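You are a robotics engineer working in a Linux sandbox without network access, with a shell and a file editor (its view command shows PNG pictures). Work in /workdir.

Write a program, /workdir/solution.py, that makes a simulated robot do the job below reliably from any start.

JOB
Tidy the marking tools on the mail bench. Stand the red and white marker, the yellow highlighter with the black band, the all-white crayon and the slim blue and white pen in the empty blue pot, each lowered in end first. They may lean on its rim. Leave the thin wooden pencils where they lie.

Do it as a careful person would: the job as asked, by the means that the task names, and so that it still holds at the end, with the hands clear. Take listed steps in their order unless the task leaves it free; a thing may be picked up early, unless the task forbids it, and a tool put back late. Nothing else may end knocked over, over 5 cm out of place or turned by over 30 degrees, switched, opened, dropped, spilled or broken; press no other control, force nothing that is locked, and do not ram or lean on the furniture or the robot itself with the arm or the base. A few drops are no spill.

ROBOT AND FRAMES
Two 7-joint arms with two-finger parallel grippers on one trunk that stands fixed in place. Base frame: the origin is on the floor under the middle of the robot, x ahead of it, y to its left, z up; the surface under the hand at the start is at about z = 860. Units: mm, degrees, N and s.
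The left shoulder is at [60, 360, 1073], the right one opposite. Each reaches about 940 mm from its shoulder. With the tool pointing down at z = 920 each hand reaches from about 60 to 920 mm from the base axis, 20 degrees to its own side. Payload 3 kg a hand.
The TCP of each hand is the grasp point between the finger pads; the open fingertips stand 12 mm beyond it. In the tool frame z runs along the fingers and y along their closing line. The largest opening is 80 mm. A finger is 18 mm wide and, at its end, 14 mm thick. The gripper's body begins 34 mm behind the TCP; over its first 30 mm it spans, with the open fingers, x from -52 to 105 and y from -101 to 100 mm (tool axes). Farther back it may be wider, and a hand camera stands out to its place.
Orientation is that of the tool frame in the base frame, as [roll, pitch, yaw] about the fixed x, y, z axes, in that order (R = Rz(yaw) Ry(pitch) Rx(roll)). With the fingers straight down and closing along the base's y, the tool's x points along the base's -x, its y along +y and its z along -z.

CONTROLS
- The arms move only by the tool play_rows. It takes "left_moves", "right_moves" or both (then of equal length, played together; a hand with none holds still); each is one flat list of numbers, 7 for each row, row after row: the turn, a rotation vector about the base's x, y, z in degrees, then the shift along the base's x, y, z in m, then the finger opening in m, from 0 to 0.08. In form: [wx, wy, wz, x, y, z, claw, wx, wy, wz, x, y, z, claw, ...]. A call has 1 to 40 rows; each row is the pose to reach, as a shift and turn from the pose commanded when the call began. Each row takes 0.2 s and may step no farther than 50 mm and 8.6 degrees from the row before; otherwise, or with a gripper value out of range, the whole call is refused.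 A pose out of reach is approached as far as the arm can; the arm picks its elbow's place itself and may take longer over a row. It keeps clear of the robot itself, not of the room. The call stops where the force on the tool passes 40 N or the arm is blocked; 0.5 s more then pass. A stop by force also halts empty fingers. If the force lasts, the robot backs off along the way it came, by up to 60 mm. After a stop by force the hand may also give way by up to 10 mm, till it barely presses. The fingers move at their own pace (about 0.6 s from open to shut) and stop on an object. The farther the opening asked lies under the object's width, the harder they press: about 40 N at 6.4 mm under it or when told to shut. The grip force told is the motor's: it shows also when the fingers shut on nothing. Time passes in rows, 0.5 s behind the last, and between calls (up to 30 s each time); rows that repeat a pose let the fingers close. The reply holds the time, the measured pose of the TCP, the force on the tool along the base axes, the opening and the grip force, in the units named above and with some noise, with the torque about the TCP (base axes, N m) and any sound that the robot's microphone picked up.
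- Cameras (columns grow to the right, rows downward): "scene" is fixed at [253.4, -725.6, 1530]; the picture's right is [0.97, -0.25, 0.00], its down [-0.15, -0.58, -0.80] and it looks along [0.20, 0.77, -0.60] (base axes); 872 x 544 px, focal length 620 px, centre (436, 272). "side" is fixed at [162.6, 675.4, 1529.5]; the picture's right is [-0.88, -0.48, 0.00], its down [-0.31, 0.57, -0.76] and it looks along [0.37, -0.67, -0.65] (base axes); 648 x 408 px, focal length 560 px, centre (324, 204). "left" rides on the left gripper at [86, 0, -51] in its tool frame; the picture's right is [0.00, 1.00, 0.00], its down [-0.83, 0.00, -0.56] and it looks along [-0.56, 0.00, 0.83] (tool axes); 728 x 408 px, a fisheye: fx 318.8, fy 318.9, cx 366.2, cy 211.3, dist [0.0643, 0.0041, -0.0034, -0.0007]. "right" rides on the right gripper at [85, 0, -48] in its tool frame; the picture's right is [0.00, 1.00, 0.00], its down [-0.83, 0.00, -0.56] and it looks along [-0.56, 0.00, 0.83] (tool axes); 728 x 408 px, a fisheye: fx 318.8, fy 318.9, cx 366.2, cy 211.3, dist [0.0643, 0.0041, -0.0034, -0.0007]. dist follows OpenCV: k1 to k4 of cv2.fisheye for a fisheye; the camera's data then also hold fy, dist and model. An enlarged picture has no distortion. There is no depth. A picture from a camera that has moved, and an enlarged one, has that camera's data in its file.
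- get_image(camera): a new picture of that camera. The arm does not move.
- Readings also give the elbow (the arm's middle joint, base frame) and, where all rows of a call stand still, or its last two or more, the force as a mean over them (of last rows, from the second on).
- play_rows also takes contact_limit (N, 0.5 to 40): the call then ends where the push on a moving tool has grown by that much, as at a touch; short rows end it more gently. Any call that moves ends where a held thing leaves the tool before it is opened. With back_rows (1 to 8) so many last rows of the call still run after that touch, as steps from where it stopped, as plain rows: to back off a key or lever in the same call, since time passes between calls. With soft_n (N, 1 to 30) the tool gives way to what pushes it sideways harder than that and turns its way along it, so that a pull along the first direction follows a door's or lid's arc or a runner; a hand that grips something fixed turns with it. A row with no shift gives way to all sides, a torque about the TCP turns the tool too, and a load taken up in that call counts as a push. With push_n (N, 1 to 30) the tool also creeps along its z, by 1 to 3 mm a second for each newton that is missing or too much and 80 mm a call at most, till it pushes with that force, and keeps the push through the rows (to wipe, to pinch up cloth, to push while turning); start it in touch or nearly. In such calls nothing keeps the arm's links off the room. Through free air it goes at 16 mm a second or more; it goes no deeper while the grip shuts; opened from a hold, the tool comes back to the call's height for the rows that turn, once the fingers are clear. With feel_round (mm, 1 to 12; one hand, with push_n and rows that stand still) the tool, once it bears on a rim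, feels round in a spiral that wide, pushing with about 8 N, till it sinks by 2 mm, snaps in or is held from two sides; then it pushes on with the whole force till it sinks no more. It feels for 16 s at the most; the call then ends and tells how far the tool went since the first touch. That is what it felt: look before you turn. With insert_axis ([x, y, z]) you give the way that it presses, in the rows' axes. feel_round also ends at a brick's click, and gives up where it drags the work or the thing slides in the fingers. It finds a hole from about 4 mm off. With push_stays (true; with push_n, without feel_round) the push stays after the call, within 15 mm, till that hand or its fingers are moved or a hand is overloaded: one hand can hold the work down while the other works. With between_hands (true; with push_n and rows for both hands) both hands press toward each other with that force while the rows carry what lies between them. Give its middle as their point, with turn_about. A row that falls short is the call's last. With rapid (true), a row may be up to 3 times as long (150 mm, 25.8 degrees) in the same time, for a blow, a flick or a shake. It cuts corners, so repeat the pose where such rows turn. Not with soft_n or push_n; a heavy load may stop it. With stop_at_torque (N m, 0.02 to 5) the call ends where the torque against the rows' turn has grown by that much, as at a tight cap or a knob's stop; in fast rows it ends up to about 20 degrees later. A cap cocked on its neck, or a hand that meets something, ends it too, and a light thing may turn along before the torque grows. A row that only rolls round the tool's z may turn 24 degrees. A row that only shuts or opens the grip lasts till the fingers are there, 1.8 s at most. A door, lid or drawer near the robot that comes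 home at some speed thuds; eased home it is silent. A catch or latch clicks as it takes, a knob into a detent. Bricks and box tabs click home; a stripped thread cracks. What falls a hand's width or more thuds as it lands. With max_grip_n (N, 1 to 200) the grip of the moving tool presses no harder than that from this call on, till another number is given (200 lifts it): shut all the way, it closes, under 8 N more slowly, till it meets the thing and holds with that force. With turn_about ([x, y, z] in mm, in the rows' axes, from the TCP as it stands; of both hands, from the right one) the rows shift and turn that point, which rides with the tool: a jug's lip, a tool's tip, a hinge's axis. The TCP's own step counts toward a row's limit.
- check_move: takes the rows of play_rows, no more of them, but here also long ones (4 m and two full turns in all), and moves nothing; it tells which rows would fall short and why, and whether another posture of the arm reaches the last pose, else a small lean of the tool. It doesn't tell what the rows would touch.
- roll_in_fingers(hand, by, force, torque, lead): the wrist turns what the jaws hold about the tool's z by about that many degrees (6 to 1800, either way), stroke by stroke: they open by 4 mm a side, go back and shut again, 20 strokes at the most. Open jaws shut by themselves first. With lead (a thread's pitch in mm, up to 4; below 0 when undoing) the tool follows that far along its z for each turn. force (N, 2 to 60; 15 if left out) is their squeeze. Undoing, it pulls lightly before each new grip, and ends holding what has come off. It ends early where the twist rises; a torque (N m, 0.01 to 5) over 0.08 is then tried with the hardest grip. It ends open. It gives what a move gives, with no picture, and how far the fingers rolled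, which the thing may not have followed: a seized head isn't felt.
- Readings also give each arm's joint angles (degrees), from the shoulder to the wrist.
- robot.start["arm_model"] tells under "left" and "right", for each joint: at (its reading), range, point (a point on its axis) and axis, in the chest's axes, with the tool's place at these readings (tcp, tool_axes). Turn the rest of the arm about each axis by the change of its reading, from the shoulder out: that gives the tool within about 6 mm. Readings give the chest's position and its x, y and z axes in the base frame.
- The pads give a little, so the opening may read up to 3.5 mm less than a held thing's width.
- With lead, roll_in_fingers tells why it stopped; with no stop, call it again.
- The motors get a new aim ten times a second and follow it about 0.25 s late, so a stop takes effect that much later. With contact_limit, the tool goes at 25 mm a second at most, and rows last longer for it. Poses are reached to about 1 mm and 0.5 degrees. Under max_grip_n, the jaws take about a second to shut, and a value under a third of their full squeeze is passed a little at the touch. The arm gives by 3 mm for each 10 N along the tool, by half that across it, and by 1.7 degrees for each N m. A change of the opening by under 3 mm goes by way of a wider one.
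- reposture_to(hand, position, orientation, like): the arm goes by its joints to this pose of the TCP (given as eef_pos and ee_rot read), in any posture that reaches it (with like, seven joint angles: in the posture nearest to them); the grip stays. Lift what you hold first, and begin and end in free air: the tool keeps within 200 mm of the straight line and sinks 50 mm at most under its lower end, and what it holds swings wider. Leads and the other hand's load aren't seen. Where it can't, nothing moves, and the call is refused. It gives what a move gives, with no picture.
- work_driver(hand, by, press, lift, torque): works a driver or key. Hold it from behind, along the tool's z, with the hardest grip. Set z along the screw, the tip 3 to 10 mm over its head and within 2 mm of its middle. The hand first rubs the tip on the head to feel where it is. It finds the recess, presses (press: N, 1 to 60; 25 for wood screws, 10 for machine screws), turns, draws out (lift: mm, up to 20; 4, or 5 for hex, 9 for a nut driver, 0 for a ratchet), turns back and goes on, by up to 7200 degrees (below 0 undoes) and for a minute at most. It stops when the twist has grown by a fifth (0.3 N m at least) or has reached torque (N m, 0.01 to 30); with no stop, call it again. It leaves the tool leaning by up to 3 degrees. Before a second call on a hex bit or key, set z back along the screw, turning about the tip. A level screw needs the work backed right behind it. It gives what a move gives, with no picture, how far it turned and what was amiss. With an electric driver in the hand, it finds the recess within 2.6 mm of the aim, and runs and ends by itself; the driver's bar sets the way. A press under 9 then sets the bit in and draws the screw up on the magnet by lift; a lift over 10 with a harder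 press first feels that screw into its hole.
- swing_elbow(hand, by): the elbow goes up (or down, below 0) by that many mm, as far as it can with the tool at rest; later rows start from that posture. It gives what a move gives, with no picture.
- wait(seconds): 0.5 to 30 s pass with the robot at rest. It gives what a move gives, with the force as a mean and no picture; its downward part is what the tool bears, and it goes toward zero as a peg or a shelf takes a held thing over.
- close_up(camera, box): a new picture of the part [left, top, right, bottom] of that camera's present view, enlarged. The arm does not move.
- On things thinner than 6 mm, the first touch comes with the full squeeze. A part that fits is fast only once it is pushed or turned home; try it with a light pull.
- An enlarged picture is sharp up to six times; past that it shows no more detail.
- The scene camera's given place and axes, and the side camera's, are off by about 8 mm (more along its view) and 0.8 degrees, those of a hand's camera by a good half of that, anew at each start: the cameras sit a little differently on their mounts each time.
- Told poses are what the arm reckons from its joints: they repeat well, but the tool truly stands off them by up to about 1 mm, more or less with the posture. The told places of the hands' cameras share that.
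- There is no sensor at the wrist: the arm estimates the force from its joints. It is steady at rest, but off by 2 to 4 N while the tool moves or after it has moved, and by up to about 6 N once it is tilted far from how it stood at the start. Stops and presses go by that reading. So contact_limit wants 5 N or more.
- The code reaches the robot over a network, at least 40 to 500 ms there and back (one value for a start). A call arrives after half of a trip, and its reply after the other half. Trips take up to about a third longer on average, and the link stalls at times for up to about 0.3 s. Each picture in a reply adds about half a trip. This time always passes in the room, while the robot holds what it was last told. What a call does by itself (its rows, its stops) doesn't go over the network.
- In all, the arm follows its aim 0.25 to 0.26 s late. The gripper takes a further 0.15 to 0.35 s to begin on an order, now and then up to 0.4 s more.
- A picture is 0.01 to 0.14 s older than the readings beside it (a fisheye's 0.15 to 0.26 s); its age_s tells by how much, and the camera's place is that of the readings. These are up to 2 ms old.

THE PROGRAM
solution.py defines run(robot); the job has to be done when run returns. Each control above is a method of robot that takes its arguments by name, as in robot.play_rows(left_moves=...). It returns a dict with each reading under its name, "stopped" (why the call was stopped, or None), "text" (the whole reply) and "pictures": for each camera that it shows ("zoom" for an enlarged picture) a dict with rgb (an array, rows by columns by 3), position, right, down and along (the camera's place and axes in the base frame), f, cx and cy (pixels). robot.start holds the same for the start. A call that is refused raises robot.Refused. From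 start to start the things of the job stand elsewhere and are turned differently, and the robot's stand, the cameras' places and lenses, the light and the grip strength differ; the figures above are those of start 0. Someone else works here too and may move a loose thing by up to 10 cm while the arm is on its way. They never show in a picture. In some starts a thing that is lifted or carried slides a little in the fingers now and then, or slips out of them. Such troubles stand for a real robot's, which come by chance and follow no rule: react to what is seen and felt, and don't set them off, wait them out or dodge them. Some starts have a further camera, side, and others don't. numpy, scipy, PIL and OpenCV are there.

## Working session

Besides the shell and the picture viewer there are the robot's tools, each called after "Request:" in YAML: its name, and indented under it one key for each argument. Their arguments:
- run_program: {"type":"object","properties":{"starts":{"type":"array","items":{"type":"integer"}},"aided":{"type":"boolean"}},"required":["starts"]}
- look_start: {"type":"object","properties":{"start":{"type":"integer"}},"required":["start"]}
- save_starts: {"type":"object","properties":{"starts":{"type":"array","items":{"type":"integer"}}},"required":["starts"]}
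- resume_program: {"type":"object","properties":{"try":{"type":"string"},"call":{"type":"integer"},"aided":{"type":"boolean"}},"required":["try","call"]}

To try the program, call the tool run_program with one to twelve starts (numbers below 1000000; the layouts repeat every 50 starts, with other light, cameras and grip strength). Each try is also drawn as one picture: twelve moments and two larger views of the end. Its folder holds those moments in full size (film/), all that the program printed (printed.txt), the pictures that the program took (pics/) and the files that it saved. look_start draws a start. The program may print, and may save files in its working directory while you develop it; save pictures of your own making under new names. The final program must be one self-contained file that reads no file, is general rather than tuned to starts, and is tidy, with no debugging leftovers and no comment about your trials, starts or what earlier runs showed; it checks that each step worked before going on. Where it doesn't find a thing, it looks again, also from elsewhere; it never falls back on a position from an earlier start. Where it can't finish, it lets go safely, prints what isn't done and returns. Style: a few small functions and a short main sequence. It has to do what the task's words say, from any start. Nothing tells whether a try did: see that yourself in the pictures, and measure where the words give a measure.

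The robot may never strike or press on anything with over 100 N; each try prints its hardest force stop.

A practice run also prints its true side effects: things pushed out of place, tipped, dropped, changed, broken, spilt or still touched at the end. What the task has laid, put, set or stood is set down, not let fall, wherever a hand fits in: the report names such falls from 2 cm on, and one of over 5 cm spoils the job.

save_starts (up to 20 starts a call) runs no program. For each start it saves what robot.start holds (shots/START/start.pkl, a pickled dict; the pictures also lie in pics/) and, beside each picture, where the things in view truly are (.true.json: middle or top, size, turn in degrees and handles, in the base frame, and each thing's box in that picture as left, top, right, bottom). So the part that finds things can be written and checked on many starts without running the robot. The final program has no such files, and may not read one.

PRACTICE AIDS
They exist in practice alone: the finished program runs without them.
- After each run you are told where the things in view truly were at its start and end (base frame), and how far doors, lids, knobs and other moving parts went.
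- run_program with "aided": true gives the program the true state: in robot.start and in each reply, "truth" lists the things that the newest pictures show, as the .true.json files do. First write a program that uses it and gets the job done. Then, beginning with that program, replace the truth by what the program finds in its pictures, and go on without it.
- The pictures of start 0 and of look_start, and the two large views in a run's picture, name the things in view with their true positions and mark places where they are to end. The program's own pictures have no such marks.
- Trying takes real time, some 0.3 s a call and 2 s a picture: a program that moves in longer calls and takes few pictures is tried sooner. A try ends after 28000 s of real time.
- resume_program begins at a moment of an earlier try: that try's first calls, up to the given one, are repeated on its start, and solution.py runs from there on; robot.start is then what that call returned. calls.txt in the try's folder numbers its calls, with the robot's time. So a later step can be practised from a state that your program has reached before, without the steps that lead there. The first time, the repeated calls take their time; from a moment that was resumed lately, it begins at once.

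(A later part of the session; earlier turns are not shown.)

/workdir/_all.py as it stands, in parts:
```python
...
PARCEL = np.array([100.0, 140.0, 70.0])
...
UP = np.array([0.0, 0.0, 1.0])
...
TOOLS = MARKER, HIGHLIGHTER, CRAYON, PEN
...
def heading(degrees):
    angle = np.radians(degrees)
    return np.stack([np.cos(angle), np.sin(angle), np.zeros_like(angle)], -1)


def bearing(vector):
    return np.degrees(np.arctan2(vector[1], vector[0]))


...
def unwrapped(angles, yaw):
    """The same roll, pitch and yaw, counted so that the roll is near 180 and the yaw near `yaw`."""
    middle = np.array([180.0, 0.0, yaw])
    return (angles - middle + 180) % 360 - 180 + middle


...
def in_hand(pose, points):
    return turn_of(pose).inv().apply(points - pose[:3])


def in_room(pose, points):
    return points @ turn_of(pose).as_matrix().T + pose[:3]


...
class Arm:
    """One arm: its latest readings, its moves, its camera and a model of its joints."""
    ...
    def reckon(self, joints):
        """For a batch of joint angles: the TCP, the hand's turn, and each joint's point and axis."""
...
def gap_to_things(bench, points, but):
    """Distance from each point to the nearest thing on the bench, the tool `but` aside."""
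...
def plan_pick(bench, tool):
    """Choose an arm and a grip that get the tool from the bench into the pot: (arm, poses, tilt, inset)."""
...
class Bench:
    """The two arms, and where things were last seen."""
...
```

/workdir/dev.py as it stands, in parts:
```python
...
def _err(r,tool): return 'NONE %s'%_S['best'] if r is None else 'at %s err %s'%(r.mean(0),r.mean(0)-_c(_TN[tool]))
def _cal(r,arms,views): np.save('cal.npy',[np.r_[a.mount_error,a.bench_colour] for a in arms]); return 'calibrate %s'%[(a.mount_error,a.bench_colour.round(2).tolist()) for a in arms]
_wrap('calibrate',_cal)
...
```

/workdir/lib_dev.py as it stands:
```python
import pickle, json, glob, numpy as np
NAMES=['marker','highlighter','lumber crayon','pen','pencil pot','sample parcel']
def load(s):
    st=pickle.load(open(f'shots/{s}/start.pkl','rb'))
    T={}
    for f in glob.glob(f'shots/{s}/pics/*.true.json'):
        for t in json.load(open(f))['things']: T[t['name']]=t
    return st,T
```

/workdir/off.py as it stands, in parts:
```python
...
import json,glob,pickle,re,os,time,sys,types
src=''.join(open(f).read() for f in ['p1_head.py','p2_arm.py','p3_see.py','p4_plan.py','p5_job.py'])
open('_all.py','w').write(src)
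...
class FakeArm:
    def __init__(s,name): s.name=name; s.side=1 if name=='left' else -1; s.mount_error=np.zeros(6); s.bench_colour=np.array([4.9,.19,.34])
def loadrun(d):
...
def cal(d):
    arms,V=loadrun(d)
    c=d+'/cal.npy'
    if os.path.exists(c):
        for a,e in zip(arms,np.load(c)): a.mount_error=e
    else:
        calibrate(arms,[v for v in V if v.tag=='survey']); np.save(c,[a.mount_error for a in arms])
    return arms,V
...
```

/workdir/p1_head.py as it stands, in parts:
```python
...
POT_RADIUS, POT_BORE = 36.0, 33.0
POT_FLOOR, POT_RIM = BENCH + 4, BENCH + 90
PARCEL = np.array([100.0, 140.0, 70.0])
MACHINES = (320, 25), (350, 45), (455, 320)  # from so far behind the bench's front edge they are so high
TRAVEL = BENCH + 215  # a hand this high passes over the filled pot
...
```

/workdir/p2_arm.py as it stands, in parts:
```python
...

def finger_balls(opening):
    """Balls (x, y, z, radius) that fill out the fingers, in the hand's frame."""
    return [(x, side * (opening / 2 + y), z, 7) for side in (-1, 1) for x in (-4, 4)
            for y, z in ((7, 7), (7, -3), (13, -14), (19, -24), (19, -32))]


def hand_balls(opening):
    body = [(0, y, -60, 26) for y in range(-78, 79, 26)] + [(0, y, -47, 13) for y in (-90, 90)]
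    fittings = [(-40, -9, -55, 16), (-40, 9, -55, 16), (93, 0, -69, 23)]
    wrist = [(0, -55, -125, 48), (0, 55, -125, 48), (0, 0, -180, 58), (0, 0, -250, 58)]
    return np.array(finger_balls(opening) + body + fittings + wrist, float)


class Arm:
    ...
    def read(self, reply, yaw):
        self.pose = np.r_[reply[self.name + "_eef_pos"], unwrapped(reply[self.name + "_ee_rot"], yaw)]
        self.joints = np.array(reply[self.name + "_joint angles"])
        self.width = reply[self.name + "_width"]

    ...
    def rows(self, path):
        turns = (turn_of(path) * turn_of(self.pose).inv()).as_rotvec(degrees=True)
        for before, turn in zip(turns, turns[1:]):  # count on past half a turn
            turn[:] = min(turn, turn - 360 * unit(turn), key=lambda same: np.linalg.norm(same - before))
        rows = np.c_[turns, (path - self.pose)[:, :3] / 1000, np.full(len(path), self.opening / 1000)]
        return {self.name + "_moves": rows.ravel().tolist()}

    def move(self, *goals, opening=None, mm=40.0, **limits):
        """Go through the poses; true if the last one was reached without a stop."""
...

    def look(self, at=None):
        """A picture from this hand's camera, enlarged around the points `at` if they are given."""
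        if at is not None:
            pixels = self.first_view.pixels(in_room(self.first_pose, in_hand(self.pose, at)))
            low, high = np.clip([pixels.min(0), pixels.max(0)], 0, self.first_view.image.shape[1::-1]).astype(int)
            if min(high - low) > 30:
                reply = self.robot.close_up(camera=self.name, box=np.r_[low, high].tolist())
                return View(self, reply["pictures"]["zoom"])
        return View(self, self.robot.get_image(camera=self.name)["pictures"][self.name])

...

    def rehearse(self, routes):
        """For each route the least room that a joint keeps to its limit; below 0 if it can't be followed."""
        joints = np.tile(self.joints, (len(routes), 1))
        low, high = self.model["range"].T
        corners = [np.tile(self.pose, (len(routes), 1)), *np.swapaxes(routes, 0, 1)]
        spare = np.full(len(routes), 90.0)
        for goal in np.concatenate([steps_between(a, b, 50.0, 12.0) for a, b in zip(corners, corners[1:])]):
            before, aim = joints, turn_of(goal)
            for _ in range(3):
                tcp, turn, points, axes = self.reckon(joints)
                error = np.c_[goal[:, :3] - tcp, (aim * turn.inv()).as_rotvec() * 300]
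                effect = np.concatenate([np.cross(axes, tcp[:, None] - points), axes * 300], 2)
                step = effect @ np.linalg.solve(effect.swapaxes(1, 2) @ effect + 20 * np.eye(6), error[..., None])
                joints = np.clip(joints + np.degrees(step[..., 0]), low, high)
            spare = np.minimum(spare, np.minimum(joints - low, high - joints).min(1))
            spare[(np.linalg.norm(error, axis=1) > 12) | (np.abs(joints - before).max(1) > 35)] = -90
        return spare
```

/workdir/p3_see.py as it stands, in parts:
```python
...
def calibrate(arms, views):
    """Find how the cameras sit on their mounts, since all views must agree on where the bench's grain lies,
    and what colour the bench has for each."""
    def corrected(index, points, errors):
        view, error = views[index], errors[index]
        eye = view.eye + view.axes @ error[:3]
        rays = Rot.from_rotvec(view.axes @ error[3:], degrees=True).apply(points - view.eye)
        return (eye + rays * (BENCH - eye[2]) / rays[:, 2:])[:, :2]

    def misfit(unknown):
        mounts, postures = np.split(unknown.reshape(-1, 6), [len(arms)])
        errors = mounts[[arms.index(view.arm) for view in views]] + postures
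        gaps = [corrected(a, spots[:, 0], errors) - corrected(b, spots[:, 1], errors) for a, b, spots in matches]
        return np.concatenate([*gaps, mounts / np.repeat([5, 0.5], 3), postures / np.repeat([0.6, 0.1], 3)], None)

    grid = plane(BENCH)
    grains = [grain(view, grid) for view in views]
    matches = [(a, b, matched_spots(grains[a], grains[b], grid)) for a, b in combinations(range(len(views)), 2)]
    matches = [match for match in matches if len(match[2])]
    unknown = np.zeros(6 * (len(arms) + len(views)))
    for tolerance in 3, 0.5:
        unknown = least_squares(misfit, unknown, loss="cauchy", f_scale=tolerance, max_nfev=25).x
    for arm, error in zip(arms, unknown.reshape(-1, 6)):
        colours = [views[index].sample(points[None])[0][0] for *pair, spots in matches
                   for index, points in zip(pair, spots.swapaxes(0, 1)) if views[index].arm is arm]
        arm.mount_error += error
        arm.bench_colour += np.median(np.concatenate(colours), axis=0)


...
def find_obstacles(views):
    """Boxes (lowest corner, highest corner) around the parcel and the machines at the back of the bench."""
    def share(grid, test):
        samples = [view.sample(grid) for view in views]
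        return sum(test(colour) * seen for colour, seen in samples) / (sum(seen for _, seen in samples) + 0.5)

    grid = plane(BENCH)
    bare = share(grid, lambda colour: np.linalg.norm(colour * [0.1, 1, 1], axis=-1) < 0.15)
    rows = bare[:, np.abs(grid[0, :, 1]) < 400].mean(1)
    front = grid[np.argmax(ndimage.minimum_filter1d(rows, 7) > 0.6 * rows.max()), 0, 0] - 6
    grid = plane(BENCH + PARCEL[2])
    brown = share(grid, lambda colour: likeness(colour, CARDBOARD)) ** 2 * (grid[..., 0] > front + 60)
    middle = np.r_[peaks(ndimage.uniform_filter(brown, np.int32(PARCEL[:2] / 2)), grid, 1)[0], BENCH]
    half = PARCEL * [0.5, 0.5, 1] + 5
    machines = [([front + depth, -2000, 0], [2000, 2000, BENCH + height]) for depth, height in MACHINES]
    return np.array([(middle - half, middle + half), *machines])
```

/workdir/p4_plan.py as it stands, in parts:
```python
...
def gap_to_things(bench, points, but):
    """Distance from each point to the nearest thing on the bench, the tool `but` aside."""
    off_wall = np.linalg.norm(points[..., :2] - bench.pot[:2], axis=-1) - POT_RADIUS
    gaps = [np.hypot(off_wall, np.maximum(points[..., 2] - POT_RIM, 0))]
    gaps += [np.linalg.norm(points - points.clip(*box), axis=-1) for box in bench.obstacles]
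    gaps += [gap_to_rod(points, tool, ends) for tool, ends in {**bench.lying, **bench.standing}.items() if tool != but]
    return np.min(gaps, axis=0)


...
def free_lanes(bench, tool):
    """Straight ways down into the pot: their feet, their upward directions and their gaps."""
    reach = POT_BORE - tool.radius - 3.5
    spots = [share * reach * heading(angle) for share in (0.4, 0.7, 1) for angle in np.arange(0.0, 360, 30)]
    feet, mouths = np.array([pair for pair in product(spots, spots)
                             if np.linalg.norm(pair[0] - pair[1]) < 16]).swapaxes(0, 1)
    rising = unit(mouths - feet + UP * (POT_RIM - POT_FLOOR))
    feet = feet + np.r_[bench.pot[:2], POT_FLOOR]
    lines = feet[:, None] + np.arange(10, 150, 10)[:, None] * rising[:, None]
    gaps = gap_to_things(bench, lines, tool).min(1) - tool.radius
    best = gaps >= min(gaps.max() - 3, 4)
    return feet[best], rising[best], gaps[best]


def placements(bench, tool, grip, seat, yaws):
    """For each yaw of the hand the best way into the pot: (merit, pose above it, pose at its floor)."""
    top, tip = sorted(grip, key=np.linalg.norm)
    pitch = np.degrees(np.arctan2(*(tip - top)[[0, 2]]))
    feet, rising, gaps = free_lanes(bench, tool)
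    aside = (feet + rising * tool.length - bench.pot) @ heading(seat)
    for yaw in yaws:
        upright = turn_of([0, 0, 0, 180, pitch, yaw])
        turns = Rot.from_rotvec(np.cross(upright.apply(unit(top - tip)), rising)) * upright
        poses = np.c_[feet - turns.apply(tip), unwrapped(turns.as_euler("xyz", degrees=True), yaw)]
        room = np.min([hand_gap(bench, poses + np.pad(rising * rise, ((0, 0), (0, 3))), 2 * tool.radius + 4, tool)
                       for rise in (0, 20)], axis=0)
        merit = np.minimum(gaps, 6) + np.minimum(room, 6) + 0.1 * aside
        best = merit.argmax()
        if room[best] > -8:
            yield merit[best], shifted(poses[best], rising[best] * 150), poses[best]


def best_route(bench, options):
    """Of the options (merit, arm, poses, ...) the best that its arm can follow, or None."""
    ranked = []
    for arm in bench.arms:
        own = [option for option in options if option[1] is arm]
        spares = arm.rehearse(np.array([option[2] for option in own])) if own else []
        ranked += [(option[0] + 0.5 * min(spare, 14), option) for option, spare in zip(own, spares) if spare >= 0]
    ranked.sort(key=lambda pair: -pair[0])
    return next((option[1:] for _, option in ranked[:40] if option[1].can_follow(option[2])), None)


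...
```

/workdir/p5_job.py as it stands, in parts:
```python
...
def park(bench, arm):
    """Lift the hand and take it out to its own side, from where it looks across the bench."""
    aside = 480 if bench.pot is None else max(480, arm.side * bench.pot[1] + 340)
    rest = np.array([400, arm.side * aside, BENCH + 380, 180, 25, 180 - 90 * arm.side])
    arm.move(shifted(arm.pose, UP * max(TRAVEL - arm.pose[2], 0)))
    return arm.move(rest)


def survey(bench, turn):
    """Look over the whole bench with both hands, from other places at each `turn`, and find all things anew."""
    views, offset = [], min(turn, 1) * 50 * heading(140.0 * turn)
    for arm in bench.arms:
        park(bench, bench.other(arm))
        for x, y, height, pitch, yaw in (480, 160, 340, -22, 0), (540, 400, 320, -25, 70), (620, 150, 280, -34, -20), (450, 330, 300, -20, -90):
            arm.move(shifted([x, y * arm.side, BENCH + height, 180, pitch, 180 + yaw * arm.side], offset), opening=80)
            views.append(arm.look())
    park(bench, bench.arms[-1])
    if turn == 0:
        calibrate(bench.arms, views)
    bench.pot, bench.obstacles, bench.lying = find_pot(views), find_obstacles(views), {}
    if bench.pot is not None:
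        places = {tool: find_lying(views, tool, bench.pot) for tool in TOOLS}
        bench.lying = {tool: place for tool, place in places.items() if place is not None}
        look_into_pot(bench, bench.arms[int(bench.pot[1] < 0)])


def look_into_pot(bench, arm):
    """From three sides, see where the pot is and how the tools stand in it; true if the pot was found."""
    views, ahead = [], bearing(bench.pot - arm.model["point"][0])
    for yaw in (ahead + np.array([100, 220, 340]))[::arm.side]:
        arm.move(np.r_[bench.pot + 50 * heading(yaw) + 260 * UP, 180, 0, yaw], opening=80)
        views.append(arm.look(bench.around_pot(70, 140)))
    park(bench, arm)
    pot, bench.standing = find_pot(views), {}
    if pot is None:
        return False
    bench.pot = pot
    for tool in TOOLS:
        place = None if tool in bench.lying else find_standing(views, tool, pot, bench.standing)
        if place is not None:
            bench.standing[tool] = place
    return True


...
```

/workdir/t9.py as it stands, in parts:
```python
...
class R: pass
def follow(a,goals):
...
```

View /tmp/m.png

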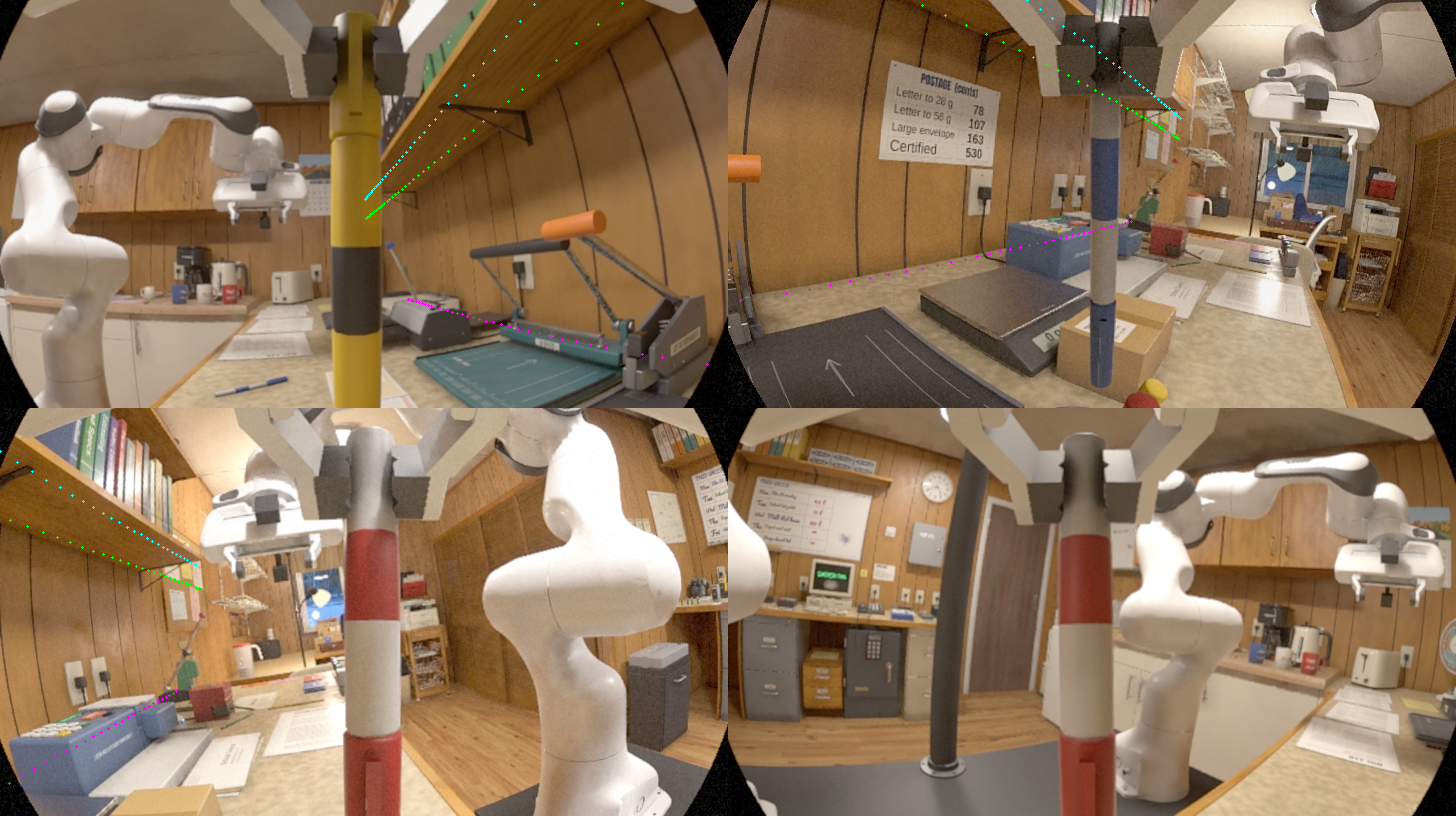

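```bash
cd /workdir && python3 - <<'EOF'
def sub(f,*pairs):
    s=open(f).read()
    for a,b in pairs:
        assert a in s,(f,a); s=s.replace(a,b)
    open(f,'w').write(s)
open('ed.py','w').write('''def sub(f,*pairs):
    s=open(f).read()
    for a,b in pairs:
        assert a in s,(f,a); s=s.replace(a,b)
    open(f,'w').write(s)
def cut(f,a,b,new):
    s=open(f).read(); i=s.index(a); j=s.index(b,i) if b else len(s); open(f,'w').write(s[:i]+new+s[j:])
''')
sub('p1_head.py',("MACHINES = (320, 25), (350, 45), (455, 320)  # from so far behind the bench's front edge they are so high","BACK_ROWS = (320, 25), (350, 45), (455, 2000)  # machines and bookshelf: distance from the front edge, height"))
sub('p2_arm.py',("def finger_balls","WRIST = 0, 0, -250, 60\n\n\ndef finger_balls"),("(0, 0, -250, 58)]","WRIST]"),
 ('''def rehearse(self, routes):
        """For each route the least room that a joint keeps to its limit; below 0 if it can't be followed."""''','''def rehearse(self, routes, back):
        """For each route the least room that a joint keeps to its limit; below 0 if it can't be followed
        or swings the wrist beyond x = `back`."""'''),
 ('''            spare[(np.linalg.norm(error, axis=1) > 12) | (np.abs(joints - before).max(1) > 35)] = -90
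''','''            lost = (np.linalg.norm(error, axis=1) > 12) | (np.abs(joints - before).max(1) > 35)
            spare[lost | (tcp[:, 0] + aim.apply(WRIST[:3])[:, 0] + WRIST[3] > back)] = -90
'''),
 ('''    def look(self''','''    def settle(self, pose):
        """Take the pose with the elbow back in its usual place, from which it wanders over many moves."""
        try:
            self.read(self.robot.reposture_to(hand=self.name, position=pose[:3].tolist(), orientation=pose[3:].tolist(),
                                              like=[-10, -30, -10, 125, 0, 85, -100]), pose[5])
        except self.robot.Refused:
            pass

    def look(self'''))
sub('p3_see.py',("MACHINES","BACK_ROWS"),("the parcel and the machines at the back of the bench","the parcel and the rows of things at the back"),
 ("machines = [","rows = ["),("*machines]","*rows]"),("    rows = bare[:, np.abs(grid[0, :, 1]) < 400].mean(1)\n","    bare = bare[:, np.abs(grid[0, :, 1]) < 400].mean(1)\n"),("(rows, 7) > 0.6 * rows.max()","(bare, 7) > 0.6 * bare.max()"),
 ("        return np.concatenate([*gaps, mounts","        gaps = np.arcsinh(np.concatenate(gaps) / 0.3) * 0.3  # things that rise from the bench count for little\n        return np.concatenate([gaps, mounts"),
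 ('''    unknown = np.zeros(6 * (len(arms) + len(views)))
    for tolerance in 3, 0.5:
        unknown = least_squares(misfit, unknown, loss="cauchy", f_scale=tolerance, max_nfev=25).x
''','''    unknown = least_squares(misfit, np.zeros(6 * (len(arms) + len(views))), max_nfev=60).x
'''))
sub('dev.py',("MACHINES","BACK_ROWS"))
sub('p4_plan.py',("for option in own]))","for option in own]), bench.obstacles[-1, 0, 0])"),
 ("axis=-1) - POT_RADIUS\n    gaps = [np.hypot(off_wall, np.maximum(points[..., 2] - POT_RIM, 0))]","axis=-1) - (POT_RADIUS + POT_BORE) / 2\n    gaps = [np.hypot(off_wall, np.maximum(points[..., 2] - POT_RIM, 0)) - (POT_RADIUS - POT_BORE) / 2]"),
 ("for share in (0.4, 0.7, 1)","for share in (0.25, 0.55, 0.82, 1)"),("min(gaps.max() - 3, 4)","min(gaps.max() - 2.5, 6)"),("np.minimum(gaps, 6) +","1.5 * np.minimum(gaps, 7) +"))
sub('p5_job.py',("    return arm.move(rest)\n","    arm.move(rest)\n    arm.settle(rest)\n"),
 ("(620, 150, 280, -34, -20), (450, 330, 300, -20, -90)","(570, 110, 280, -30, -90), (430, 350, 300, -20, -110)"),("* 50 * heading","* 40 * heading"),
 ("for yaw in (ahead + np.array([100, 220, 340]))[::arm.side]:","for yaw in ahead + 180 + arm.side * np.array([-160, -45, 70]):"))
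sub('off.py',("s.bench_colour=np.array([4.9,.19,.34])","s.bench_colour=np.zeros(3)"),("a.mount_error=e\n","a.mount_error=e[:6]; a.bench_colour=e[6:]\n"),("[a.mount_error for a in arms]","[np.r_[a.mount_error,a.bench_colour] for a in arms]"),("v.tag=='survey'])","v.tag=='survey'][:8])"))
EOF
rm runs/004*/cal.npy; sh mk.sh; cat > t13.py <<'EOF'
from off import *
for d in ['runs/006_start1','runs/006_start5','runs/004_start1','runs/004_start5']:
    arms,V=loadrun(d); S=[v for v in V if v.tag=='survey']
    for k in range(0,min(len(S),16),8):
        for a in arms: a.mount_error=np.zeros(6)
        t=time.process_time(); calibrate(arms,S[k:k+8]); print(d,*[a.mount_error for a in arms],round(time.process_time()-t))
EOF
python3 t13.py
```

```text
736 final.py
runs/006_start1 [2.85 5.85 2.3  0.05 0.46 0.38] [-0.02  0.73  0.46  0.4  -0.02  0.23] 3
runs/006_start1 [3.29 5.64 2.34 0.03 0.41 0.36] [ 0.29  0.08 -0.07  0.32 -0.03  0.23] 3
runs/006_start5 [ 5.07 -3.33  5.36  0.18  0.26  0.4 ] [-2.69  3.66  0.44 -0.07 -0.03  0.05] 2
runs/006_start5 [ 5.37 -3.19  5.26  0.19  0.25  0.42] [-2.53  3.71 -0.26 -0.1  -0.08  0.08] 3
runs/004_start1 [2.66 4.99 2.5  0.   0.39 0.37] [ 0.34  0.15  0.07  0.32 -0.02  0.16] 2
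runs/004_start5 [ 5.2  -4.02  5.05  0.11  0.19  0.37] [-1.96  3.38  0.04 -0.14 -0.06  0.03] 1
```

```bash
cd /workdir && cat > t14.py <<'EOF'
from t9 import *
import _all
Arm.can_follow=lambda s,g:True
st,T=load(1); r=R(); r.start=st
rng=np.random.default_rng(int(sys.argv[1])); N=0; bad=[]
def parked(b):
    for a in b.arms:
        a.joints=np.array([-10,-30,-10,125,0,85,-100.]); tcp,turn,*_=a.reckon(a.joints[None]); a.pose=np.r_[tcp[0],unwrapped(turn.as_euler('xyz',degrees=True)[0],180-90*a.side)]
        q=follow(a,[[400,a.side*max(480,a.side*b.pot[1]+340),1240,180,25,180-90*a.side]])
    return q
for it in range(int(sys.argv[2])):
    b=Bench(r); e=256+rng.choice([0,0,50,50,100,150,200]); dy=rng.choice([-50,0,50,100,150])
    mid=np.array([e+294,-330+dy,860.]); half=PARCEL*[.5,.5,1]+5
    b.obstacles=np.array([(mid-half,mid+half),*[([e+d,-2000,0],[2000,2000,860+h]) for d,h in BACK_ROWS]])
    b.pot=np.array([e+rng.uniform(27,235),dy+rng.uniform(-170,170),860]); q=parked(b)
    if it==0: print(q)
    for t,(y0,y1) in zip(TOOLS,[(-370,40),(-480,-80),(-160,320),(0,400)]):
        while 1:
            c=np.array([e+rng.uniform(0,255),dy+rng.uniform(y0,y1),860+t.radius]); ends=c+np.outer([1,-1],heading(rng.uniform(0,360)))*t.length/2
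            if gap_to_things(b,np.linspace(*ends,15),t).min()>t.radius+10: break
        b.lying[t]=ends
    for a in b.arms:
        ahead=bearing(b.pot-a.model['point'][0])
        sp=a.rehearse(np.array([[np.r_[b.pot+50*heading(y)+260*UP,180,0,y] for y in ahead+180+a.side*np.array([-160,-45,70])]+[a.pose]]),e+455)
        if sp<1: print('potlook',a.name,b.pot,sp)
    for t in TOOLS:
        N+=1; p=plan_pick(b,t)
        if p is None:
            print('NONE',t.name,'e',e,'c',b.lying[t].mean(0)[:2].round(),'yaw %.0f'%bearing(b.lying[t][0]-b.lying[t][1]),'pot',b.pot[:2].round(),'parcel',mid[:2],flush=True); bad.append((t.name,b.pot,b.obstacles,{k.name:v for k,v in b.lying.items()},{k.name:v for k,v in b.standing.items()})); b.lying.pop(t); continue
        a,route,tilt,inset=p; b.standing[t]=in_room(route[-1],in_hand(route[1],b.lying.pop(t)))
print(N,len(bad)); pickle.dump(bad,open(f'/tmp/bad{sys.argv[1]}.pkl','wb'))
EOF
export OMP_NUM_THREADS=1 OPENBLAS_NUM_THREADS=1; (timeout 560 python3 t14.py 1 25 > o1.txt 2>&1 &  timeout 560 python3 t14.py 2 25 > o2.txt 2>&1; wait); cat o1.txt o2.txt
```

```text
(array([  -6.,  -30.,  -19.,  123.,   14.,   96., -112.]), 0)
potlook right [496.05 260.67 860.  ] [-90.]
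potlook right [364.14 311.4  860.  ] [-90.]
NONE pen e 306 c [350. 344.] yaw 135 pot [370. 193.] parcel [ 600. -180.]
potlook right [580.01 156.99 860.  ] [-90.]
potlook right [533.43 203.78 860.  ] [-90.]
100 1
(array([  -6.,  -30.,  -19.,  123.,   14.,   96., -112.]), 0)
potlook right [487.84 248.7  860.  ] [-90.]
potlook right [357.47 309.05 860.  ] [-90.]
potlook right [676.99  50.12 860.  ] [-90.]
potlook right [505.03 210.2  860.  ] [-90.]
100 0
```

```bash
cd /workdir; ls; cat mk.sh; cat p1_head.py p2_arm.py
```

```text
__pycache__
_all.py
dev.py
e1.py
ed.py
exp.py
final.py
kin.py
lib_dev.py
mk.sh
mont.py
motion.py
o0.txt
o1.txt
o2.txt
off.py
p1_head.py
p2_arm.py
p3_see.py
p4_plan.py
p5_job.py
pics
runs
shots
solution.py
start0
stub.py
t.py
t1.py
t10.py
t11.py
t12.py
t13.py
t14.py
t2.py
t3.py
t4.py
t5.py
t6.py
t7.py
t8.py
t9.py
cat p1_head.py p2_arm.py p3_see.py p4_plan.py p5_job.py > final.py
if [ "$1" = final ]; then cp final.py solution.py; else cat final.py dev.py > solution.py; fi
python3 -m py_compile solution.py; wc -l final.py
"""Stand the marker, the highlighter, the crayon and the pen in the blue pot.

A tool is gripped near one end with the hand tilted, swung upright and lowered till it meets the
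pot's floor. All seeing is done with the two hand cameras: the idle hand watches the working one.

Lengths are in mm, angles in degrees. A pose is [x, y, z, roll, pitch, yaw]; a tool's place is the
pair of its ends, cap first; a grip is a tool's place in the frame of the hand that holds it.
"""
from collections import namedtuple
from itertools import combinations, product

import cv2
import numpy as np
from scipy import ndimage
from scipy.optimize import least_squares
from scipy.spatial.transform import Rotation as Rot

BENCH = 860.0
POT_RADIUS, POT_BORE = 36.0, 33.0
POT_FLOOR, POT_RIM = BENCH + 4, BENCH + 90
PARCEL = np.array([100.0, 140.0, 70.0])
BACK_ROWS = (320, 25), (350, 45), (455, 2000)  # machines and bookshelf: distance from the front edge, height
TRAVEL = BENCH + 215  # a hand this high passes over the filled pot
UP = np.array([0.0, 0.0, 1.0])

# A colour is told by how it differs from the bench's: in log brightness, log red/green and log green/blue.
RED, YELLOW, BLUE = (-0.5, 0.9, -0.1), (-0.1, 0.1, 0.95), (-0.5, -0.28, -0.65)
WHITE, CREAM, BLACK = (0.3, -0.09, -0.21), (0.28, -0.06, -0.11), (-0.9, -0.03, -0.14)
NAVY, CARDBOARD = (-1.0, -0.22, -0.35), (-0.15, 0.16, 0.3)

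Rod = namedtuple("Rod", "name length radius joints colours")  # its colours meet at these shares of its length
MARKER = Rod("marker", 135, 8.0, (0.32, 0.56, 0.75), (RED, WHITE, RED, WHITE))
HIGHLIGHTER = Rod("highlighter", 135, 7.5, (0.56, 0.75), (YELLOW, BLACK, YELLOW))
CRAYON = Rod("crayon", 115, 7.0, (0.14, 0.86), (WHITE, CREAM, WHITE))
PEN = Rod("pen", 135, 4.5, (0.32, 0.56, 0.75), (BLUE, WHITE, BLUE, WHITE))
POT = Rod("pot", POT_RIM - BENCH, POT_RADIUS, (), (NAVY,))
TOOLS = MARKER, HIGHLIGHTER, CRAYON, PEN
SEATS = {MARKER: 205.0, HIGHLIGHTER: 285.0, CRAYON: 65.0, PEN: 135.0}  # each tool's side of the pot


def unit(vectors):
    return vectors / (np.linalg.norm(vectors, axis=-1, keepdims=True) + 1e-12)


def heading(degrees):
    angle = np.radians(degrees)
    return np.stack([np.cos(angle), np.sin(angle), np.zeros_like(angle)], -1)


def bearing(vector):
    return np.degrees(np.arctan2(vector[1], vector[0]))


def turn_of(poses):
    return Rot.from_euler("xyz", np.asarray(poses)[..., 3:], degrees=True)


def unwrapped(angles, yaw):
    """The same roll, pitch and yaw, counted so that the roll is near 180 and the yaw near `yaw`."""
    middle = np.array([180.0, 0.0, yaw])
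    return (angles - middle + 180) % 360 - 180 + middle


def shifted(pose, by):
    return pose + np.r_[by, 0, 0, 0]


def in_hand(pose, points):
    return turn_of(pose).inv().apply(points - pose[:3])


def in_room(pose, points):
    return points @ turn_of(pose).as_matrix().T + pose[:3]


def steps_between(start, end, mm=40.0, degrees=7.5):
    """Poses from one pose (or batch of poses) to another, each within one row of the one before."""
    span = np.atleast_2d(end - start)
    turn = np.abs(span[:, 3]) + np.linalg.norm(span[:, 4:], axis=1)
    count = max(np.linalg.norm(span[:, :3], axis=1).max() / mm, turn.max() / degrees)
    return np.linspace(start, end, int(count) + 2)[1:]


# ---------------------------------------------------------------- arms

WRIST = 0, 0, -250, 60


def finger_balls(opening):
    """Balls (x, y, z, radius) that fill out the fingers, in the hand's frame."""
    return [(x, side * (opening / 2 + y), z, 7) for side in (-1, 1) for x in (-4, 4)
            for y, z in ((7, 7), (7, -3), (13, -14), (19, -24), (19, -32))]


def hand_balls(opening):
    body = [(0, y, -60, 26) for y in range(-78, 79, 26)] + [(0, y, -47, 13) for y in (-90, 90)]
    fittings = [(-40, -9, -55, 16), (-40, 9, -55, 16), (93, 0, -69, 23)]
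    wrist = [(0, -55, -125, 48), (0, 55, -125, 48), (0, 0, -180, 58), WRIST]
    return np.array(finger_balls(opening) + body + fittings + wrist, float)


class Arm:
    """One arm: its latest readings, its moves, its camera and a model of its joints."""

    def __init__(self, robot, name):
        self.robot, self.name, self.side = robot, name, 1 if name == "left" else -1
        self.model = {key: np.array(value) for key, value in robot.start["arm_model"][name].items()}
        self.mount_error, self.bench_colour = np.zeros(6), np.zeros(3)
        self.opening = 80.0
        self.read(robot.start, 180.0)
        self.first_pose, self.first_view = self.pose, View(self, robot.start["pictures"][name])

    def read(self, reply, yaw):
        self.pose = np.r_[reply[self.name + "_eef_pos"], unwrapped(reply[self.name + "_ee_rot"], yaw)]
        self.joints = np.array(reply[self.name + "_joint angles"])
        self.width = reply[self.name + "_width"]

    def holds(self, tool):
        return -6 < self.width - 2 * tool.radius < 3

    def path(self, goals, *step):
        corners = np.array([self.pose, *goals])
        legs = [steps_between(start, end, *step) for start, end in zip(corners, corners[1:])]
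        return np.concatenate(legs + [corners[-1:]] * 3)

    def rows(self, path):
        turns = (turn_of(path) * turn_of(self.pose).inv()).as_rotvec(degrees=True)
        for before, turn in zip(turns, turns[1:]):  # count on past half a turn
            turn[:] = min(turn, turn - 360 * unit(turn), key=lambda same: np.linalg.norm(same - before))
        rows = np.c_[turns, (path - self.pose)[:, :3] / 1000, np.full(len(path), self.opening / 1000)]
        return {self.name + "_moves": rows.ravel().tolist()}

    def move(self, *goals, opening=None, mm=40.0, **limits):
        """Go through the poses; true if the last one was reached without a stop."""
        self.opening = self.opening if opening is None else opening
        path = self.path(goals, mm)
        for part in np.split(path, range(22, len(path), 22)):
            reply = self.robot.play_rows(**self.rows(part), **limits)
            self.read(reply, (part[0, 5] + part[-1, 5]) / 2)
            if reply["stopped"] or np.abs(self.pose - part[-1]).max() > 6:
                return False
        return True

    def settle(self, pose):
        """Take the pose with the elbow back in its usual place, from which it wanders over many moves."""
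        try:
            self.read(self.robot.reposture_to(hand=self.name, position=pose[:3].tolist(), orientation=pose[3:].tolist(),
                                              like=[-10, -30, -10, 125, 0, 85, -100]), pose[5])
        except self.robot.Refused:
            pass

    def look(self, at=None):
        """A picture from this hand's camera, enlarged around the points `at` if they are given."""
        if at is not None:
            pixels = self.first_view.pixels(in_room(self.first_pose, in_hand(self.pose, at)))
            low, high = np.clip([pixels.min(0), pixels.max(0)], 0, self.first_view.image.shape[1::-1]).astype(int)
            if min(high - low) > 30:
                reply = self.robot.close_up(camera=self.name, box=np.r_[low, high].tolist())
                return View(self, reply["pictures"]["zoom"])
        return View(self, self.robot.get_image(camera=self.name)["pictures"][self.name])

    def can_follow(self, goals):
        try:
            return "short" not in self.robot.check_move(**self.rows(self.path(goals, 200.0, 30.0)))["text"]
        except self.robot.Refused:
            return False

    def reckon(self, joints):
        """For a batch of joint angles: the TCP, the hand's turn, and each joint's point and axis."""
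        model = self.model
        turn, shift, points, axes = Rot.identity(len(joints)), self.robot.start["chest position"], [], []
        for point, axis, angle in zip(model["point"], model["axis"], (joints - model["at"]).T):
            points.append(turn.apply(point) + shift)
            axes.append(turn.apply(axis))
            turn = turn * Rot.from_rotvec(np.outer(angle, axis), degrees=True)
            shift = points[-1] - turn.apply(point)
        hand = turn * Rot.from_matrix(model["tool_axes"].T)
        return turn.apply(model["tcp"]) + shift, hand, np.stack(points, 1), np.stack(axes, 1)

    def rehearse(self, routes, back):
        """For each route the least room that a joint keeps to its limit; below 0 if it can't be followed
        or swings the wrist beyond x = `back`."""
        joints = np.tile(self.joints, (len(routes), 1))
        low, high = self.model["range"].T
        corners = [np.tile(self.pose, (len(routes), 1)), *np.swapaxes(routes, 0, 1)]
        spare = np.full(len(routes), 90.0)
        for goal in np.concatenate([steps_between(a, b, 50.0, 12.0) for a, b in zip(corners, corners[1:])]):
            before, aim = joints, turn_of(goal)
            for _ in range(3):
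                tcp, turn, points, axes = self.reckon(joints)
                error = np.c_[goal[:, :3] - tcp, (aim * turn.inv()).as_rotvec() * 300]
                effect = np.concatenate([np.cross(axes, tcp[:, None] - points), axes * 300], 2)
                step = effect @ np.linalg.solve(effect.swapaxes(1, 2) @ effect + 20 * np.eye(6), error[..., None])
                joints = np.clip(joints + np.degrees(step[..., 0]), low, high)
            spare = np.minimum(spare, np.minimum(joints - low, high - joints).min(1))
            lost = (np.linalg.norm(error, axis=1) > 12) | (np.abs(joints - before).max(1) > 35)
            spare[lost | (tcp[:, 0] + aim.apply(WRIST[:3])[:, 0] + WRIST[3] > back)] = -90
        return spare
```

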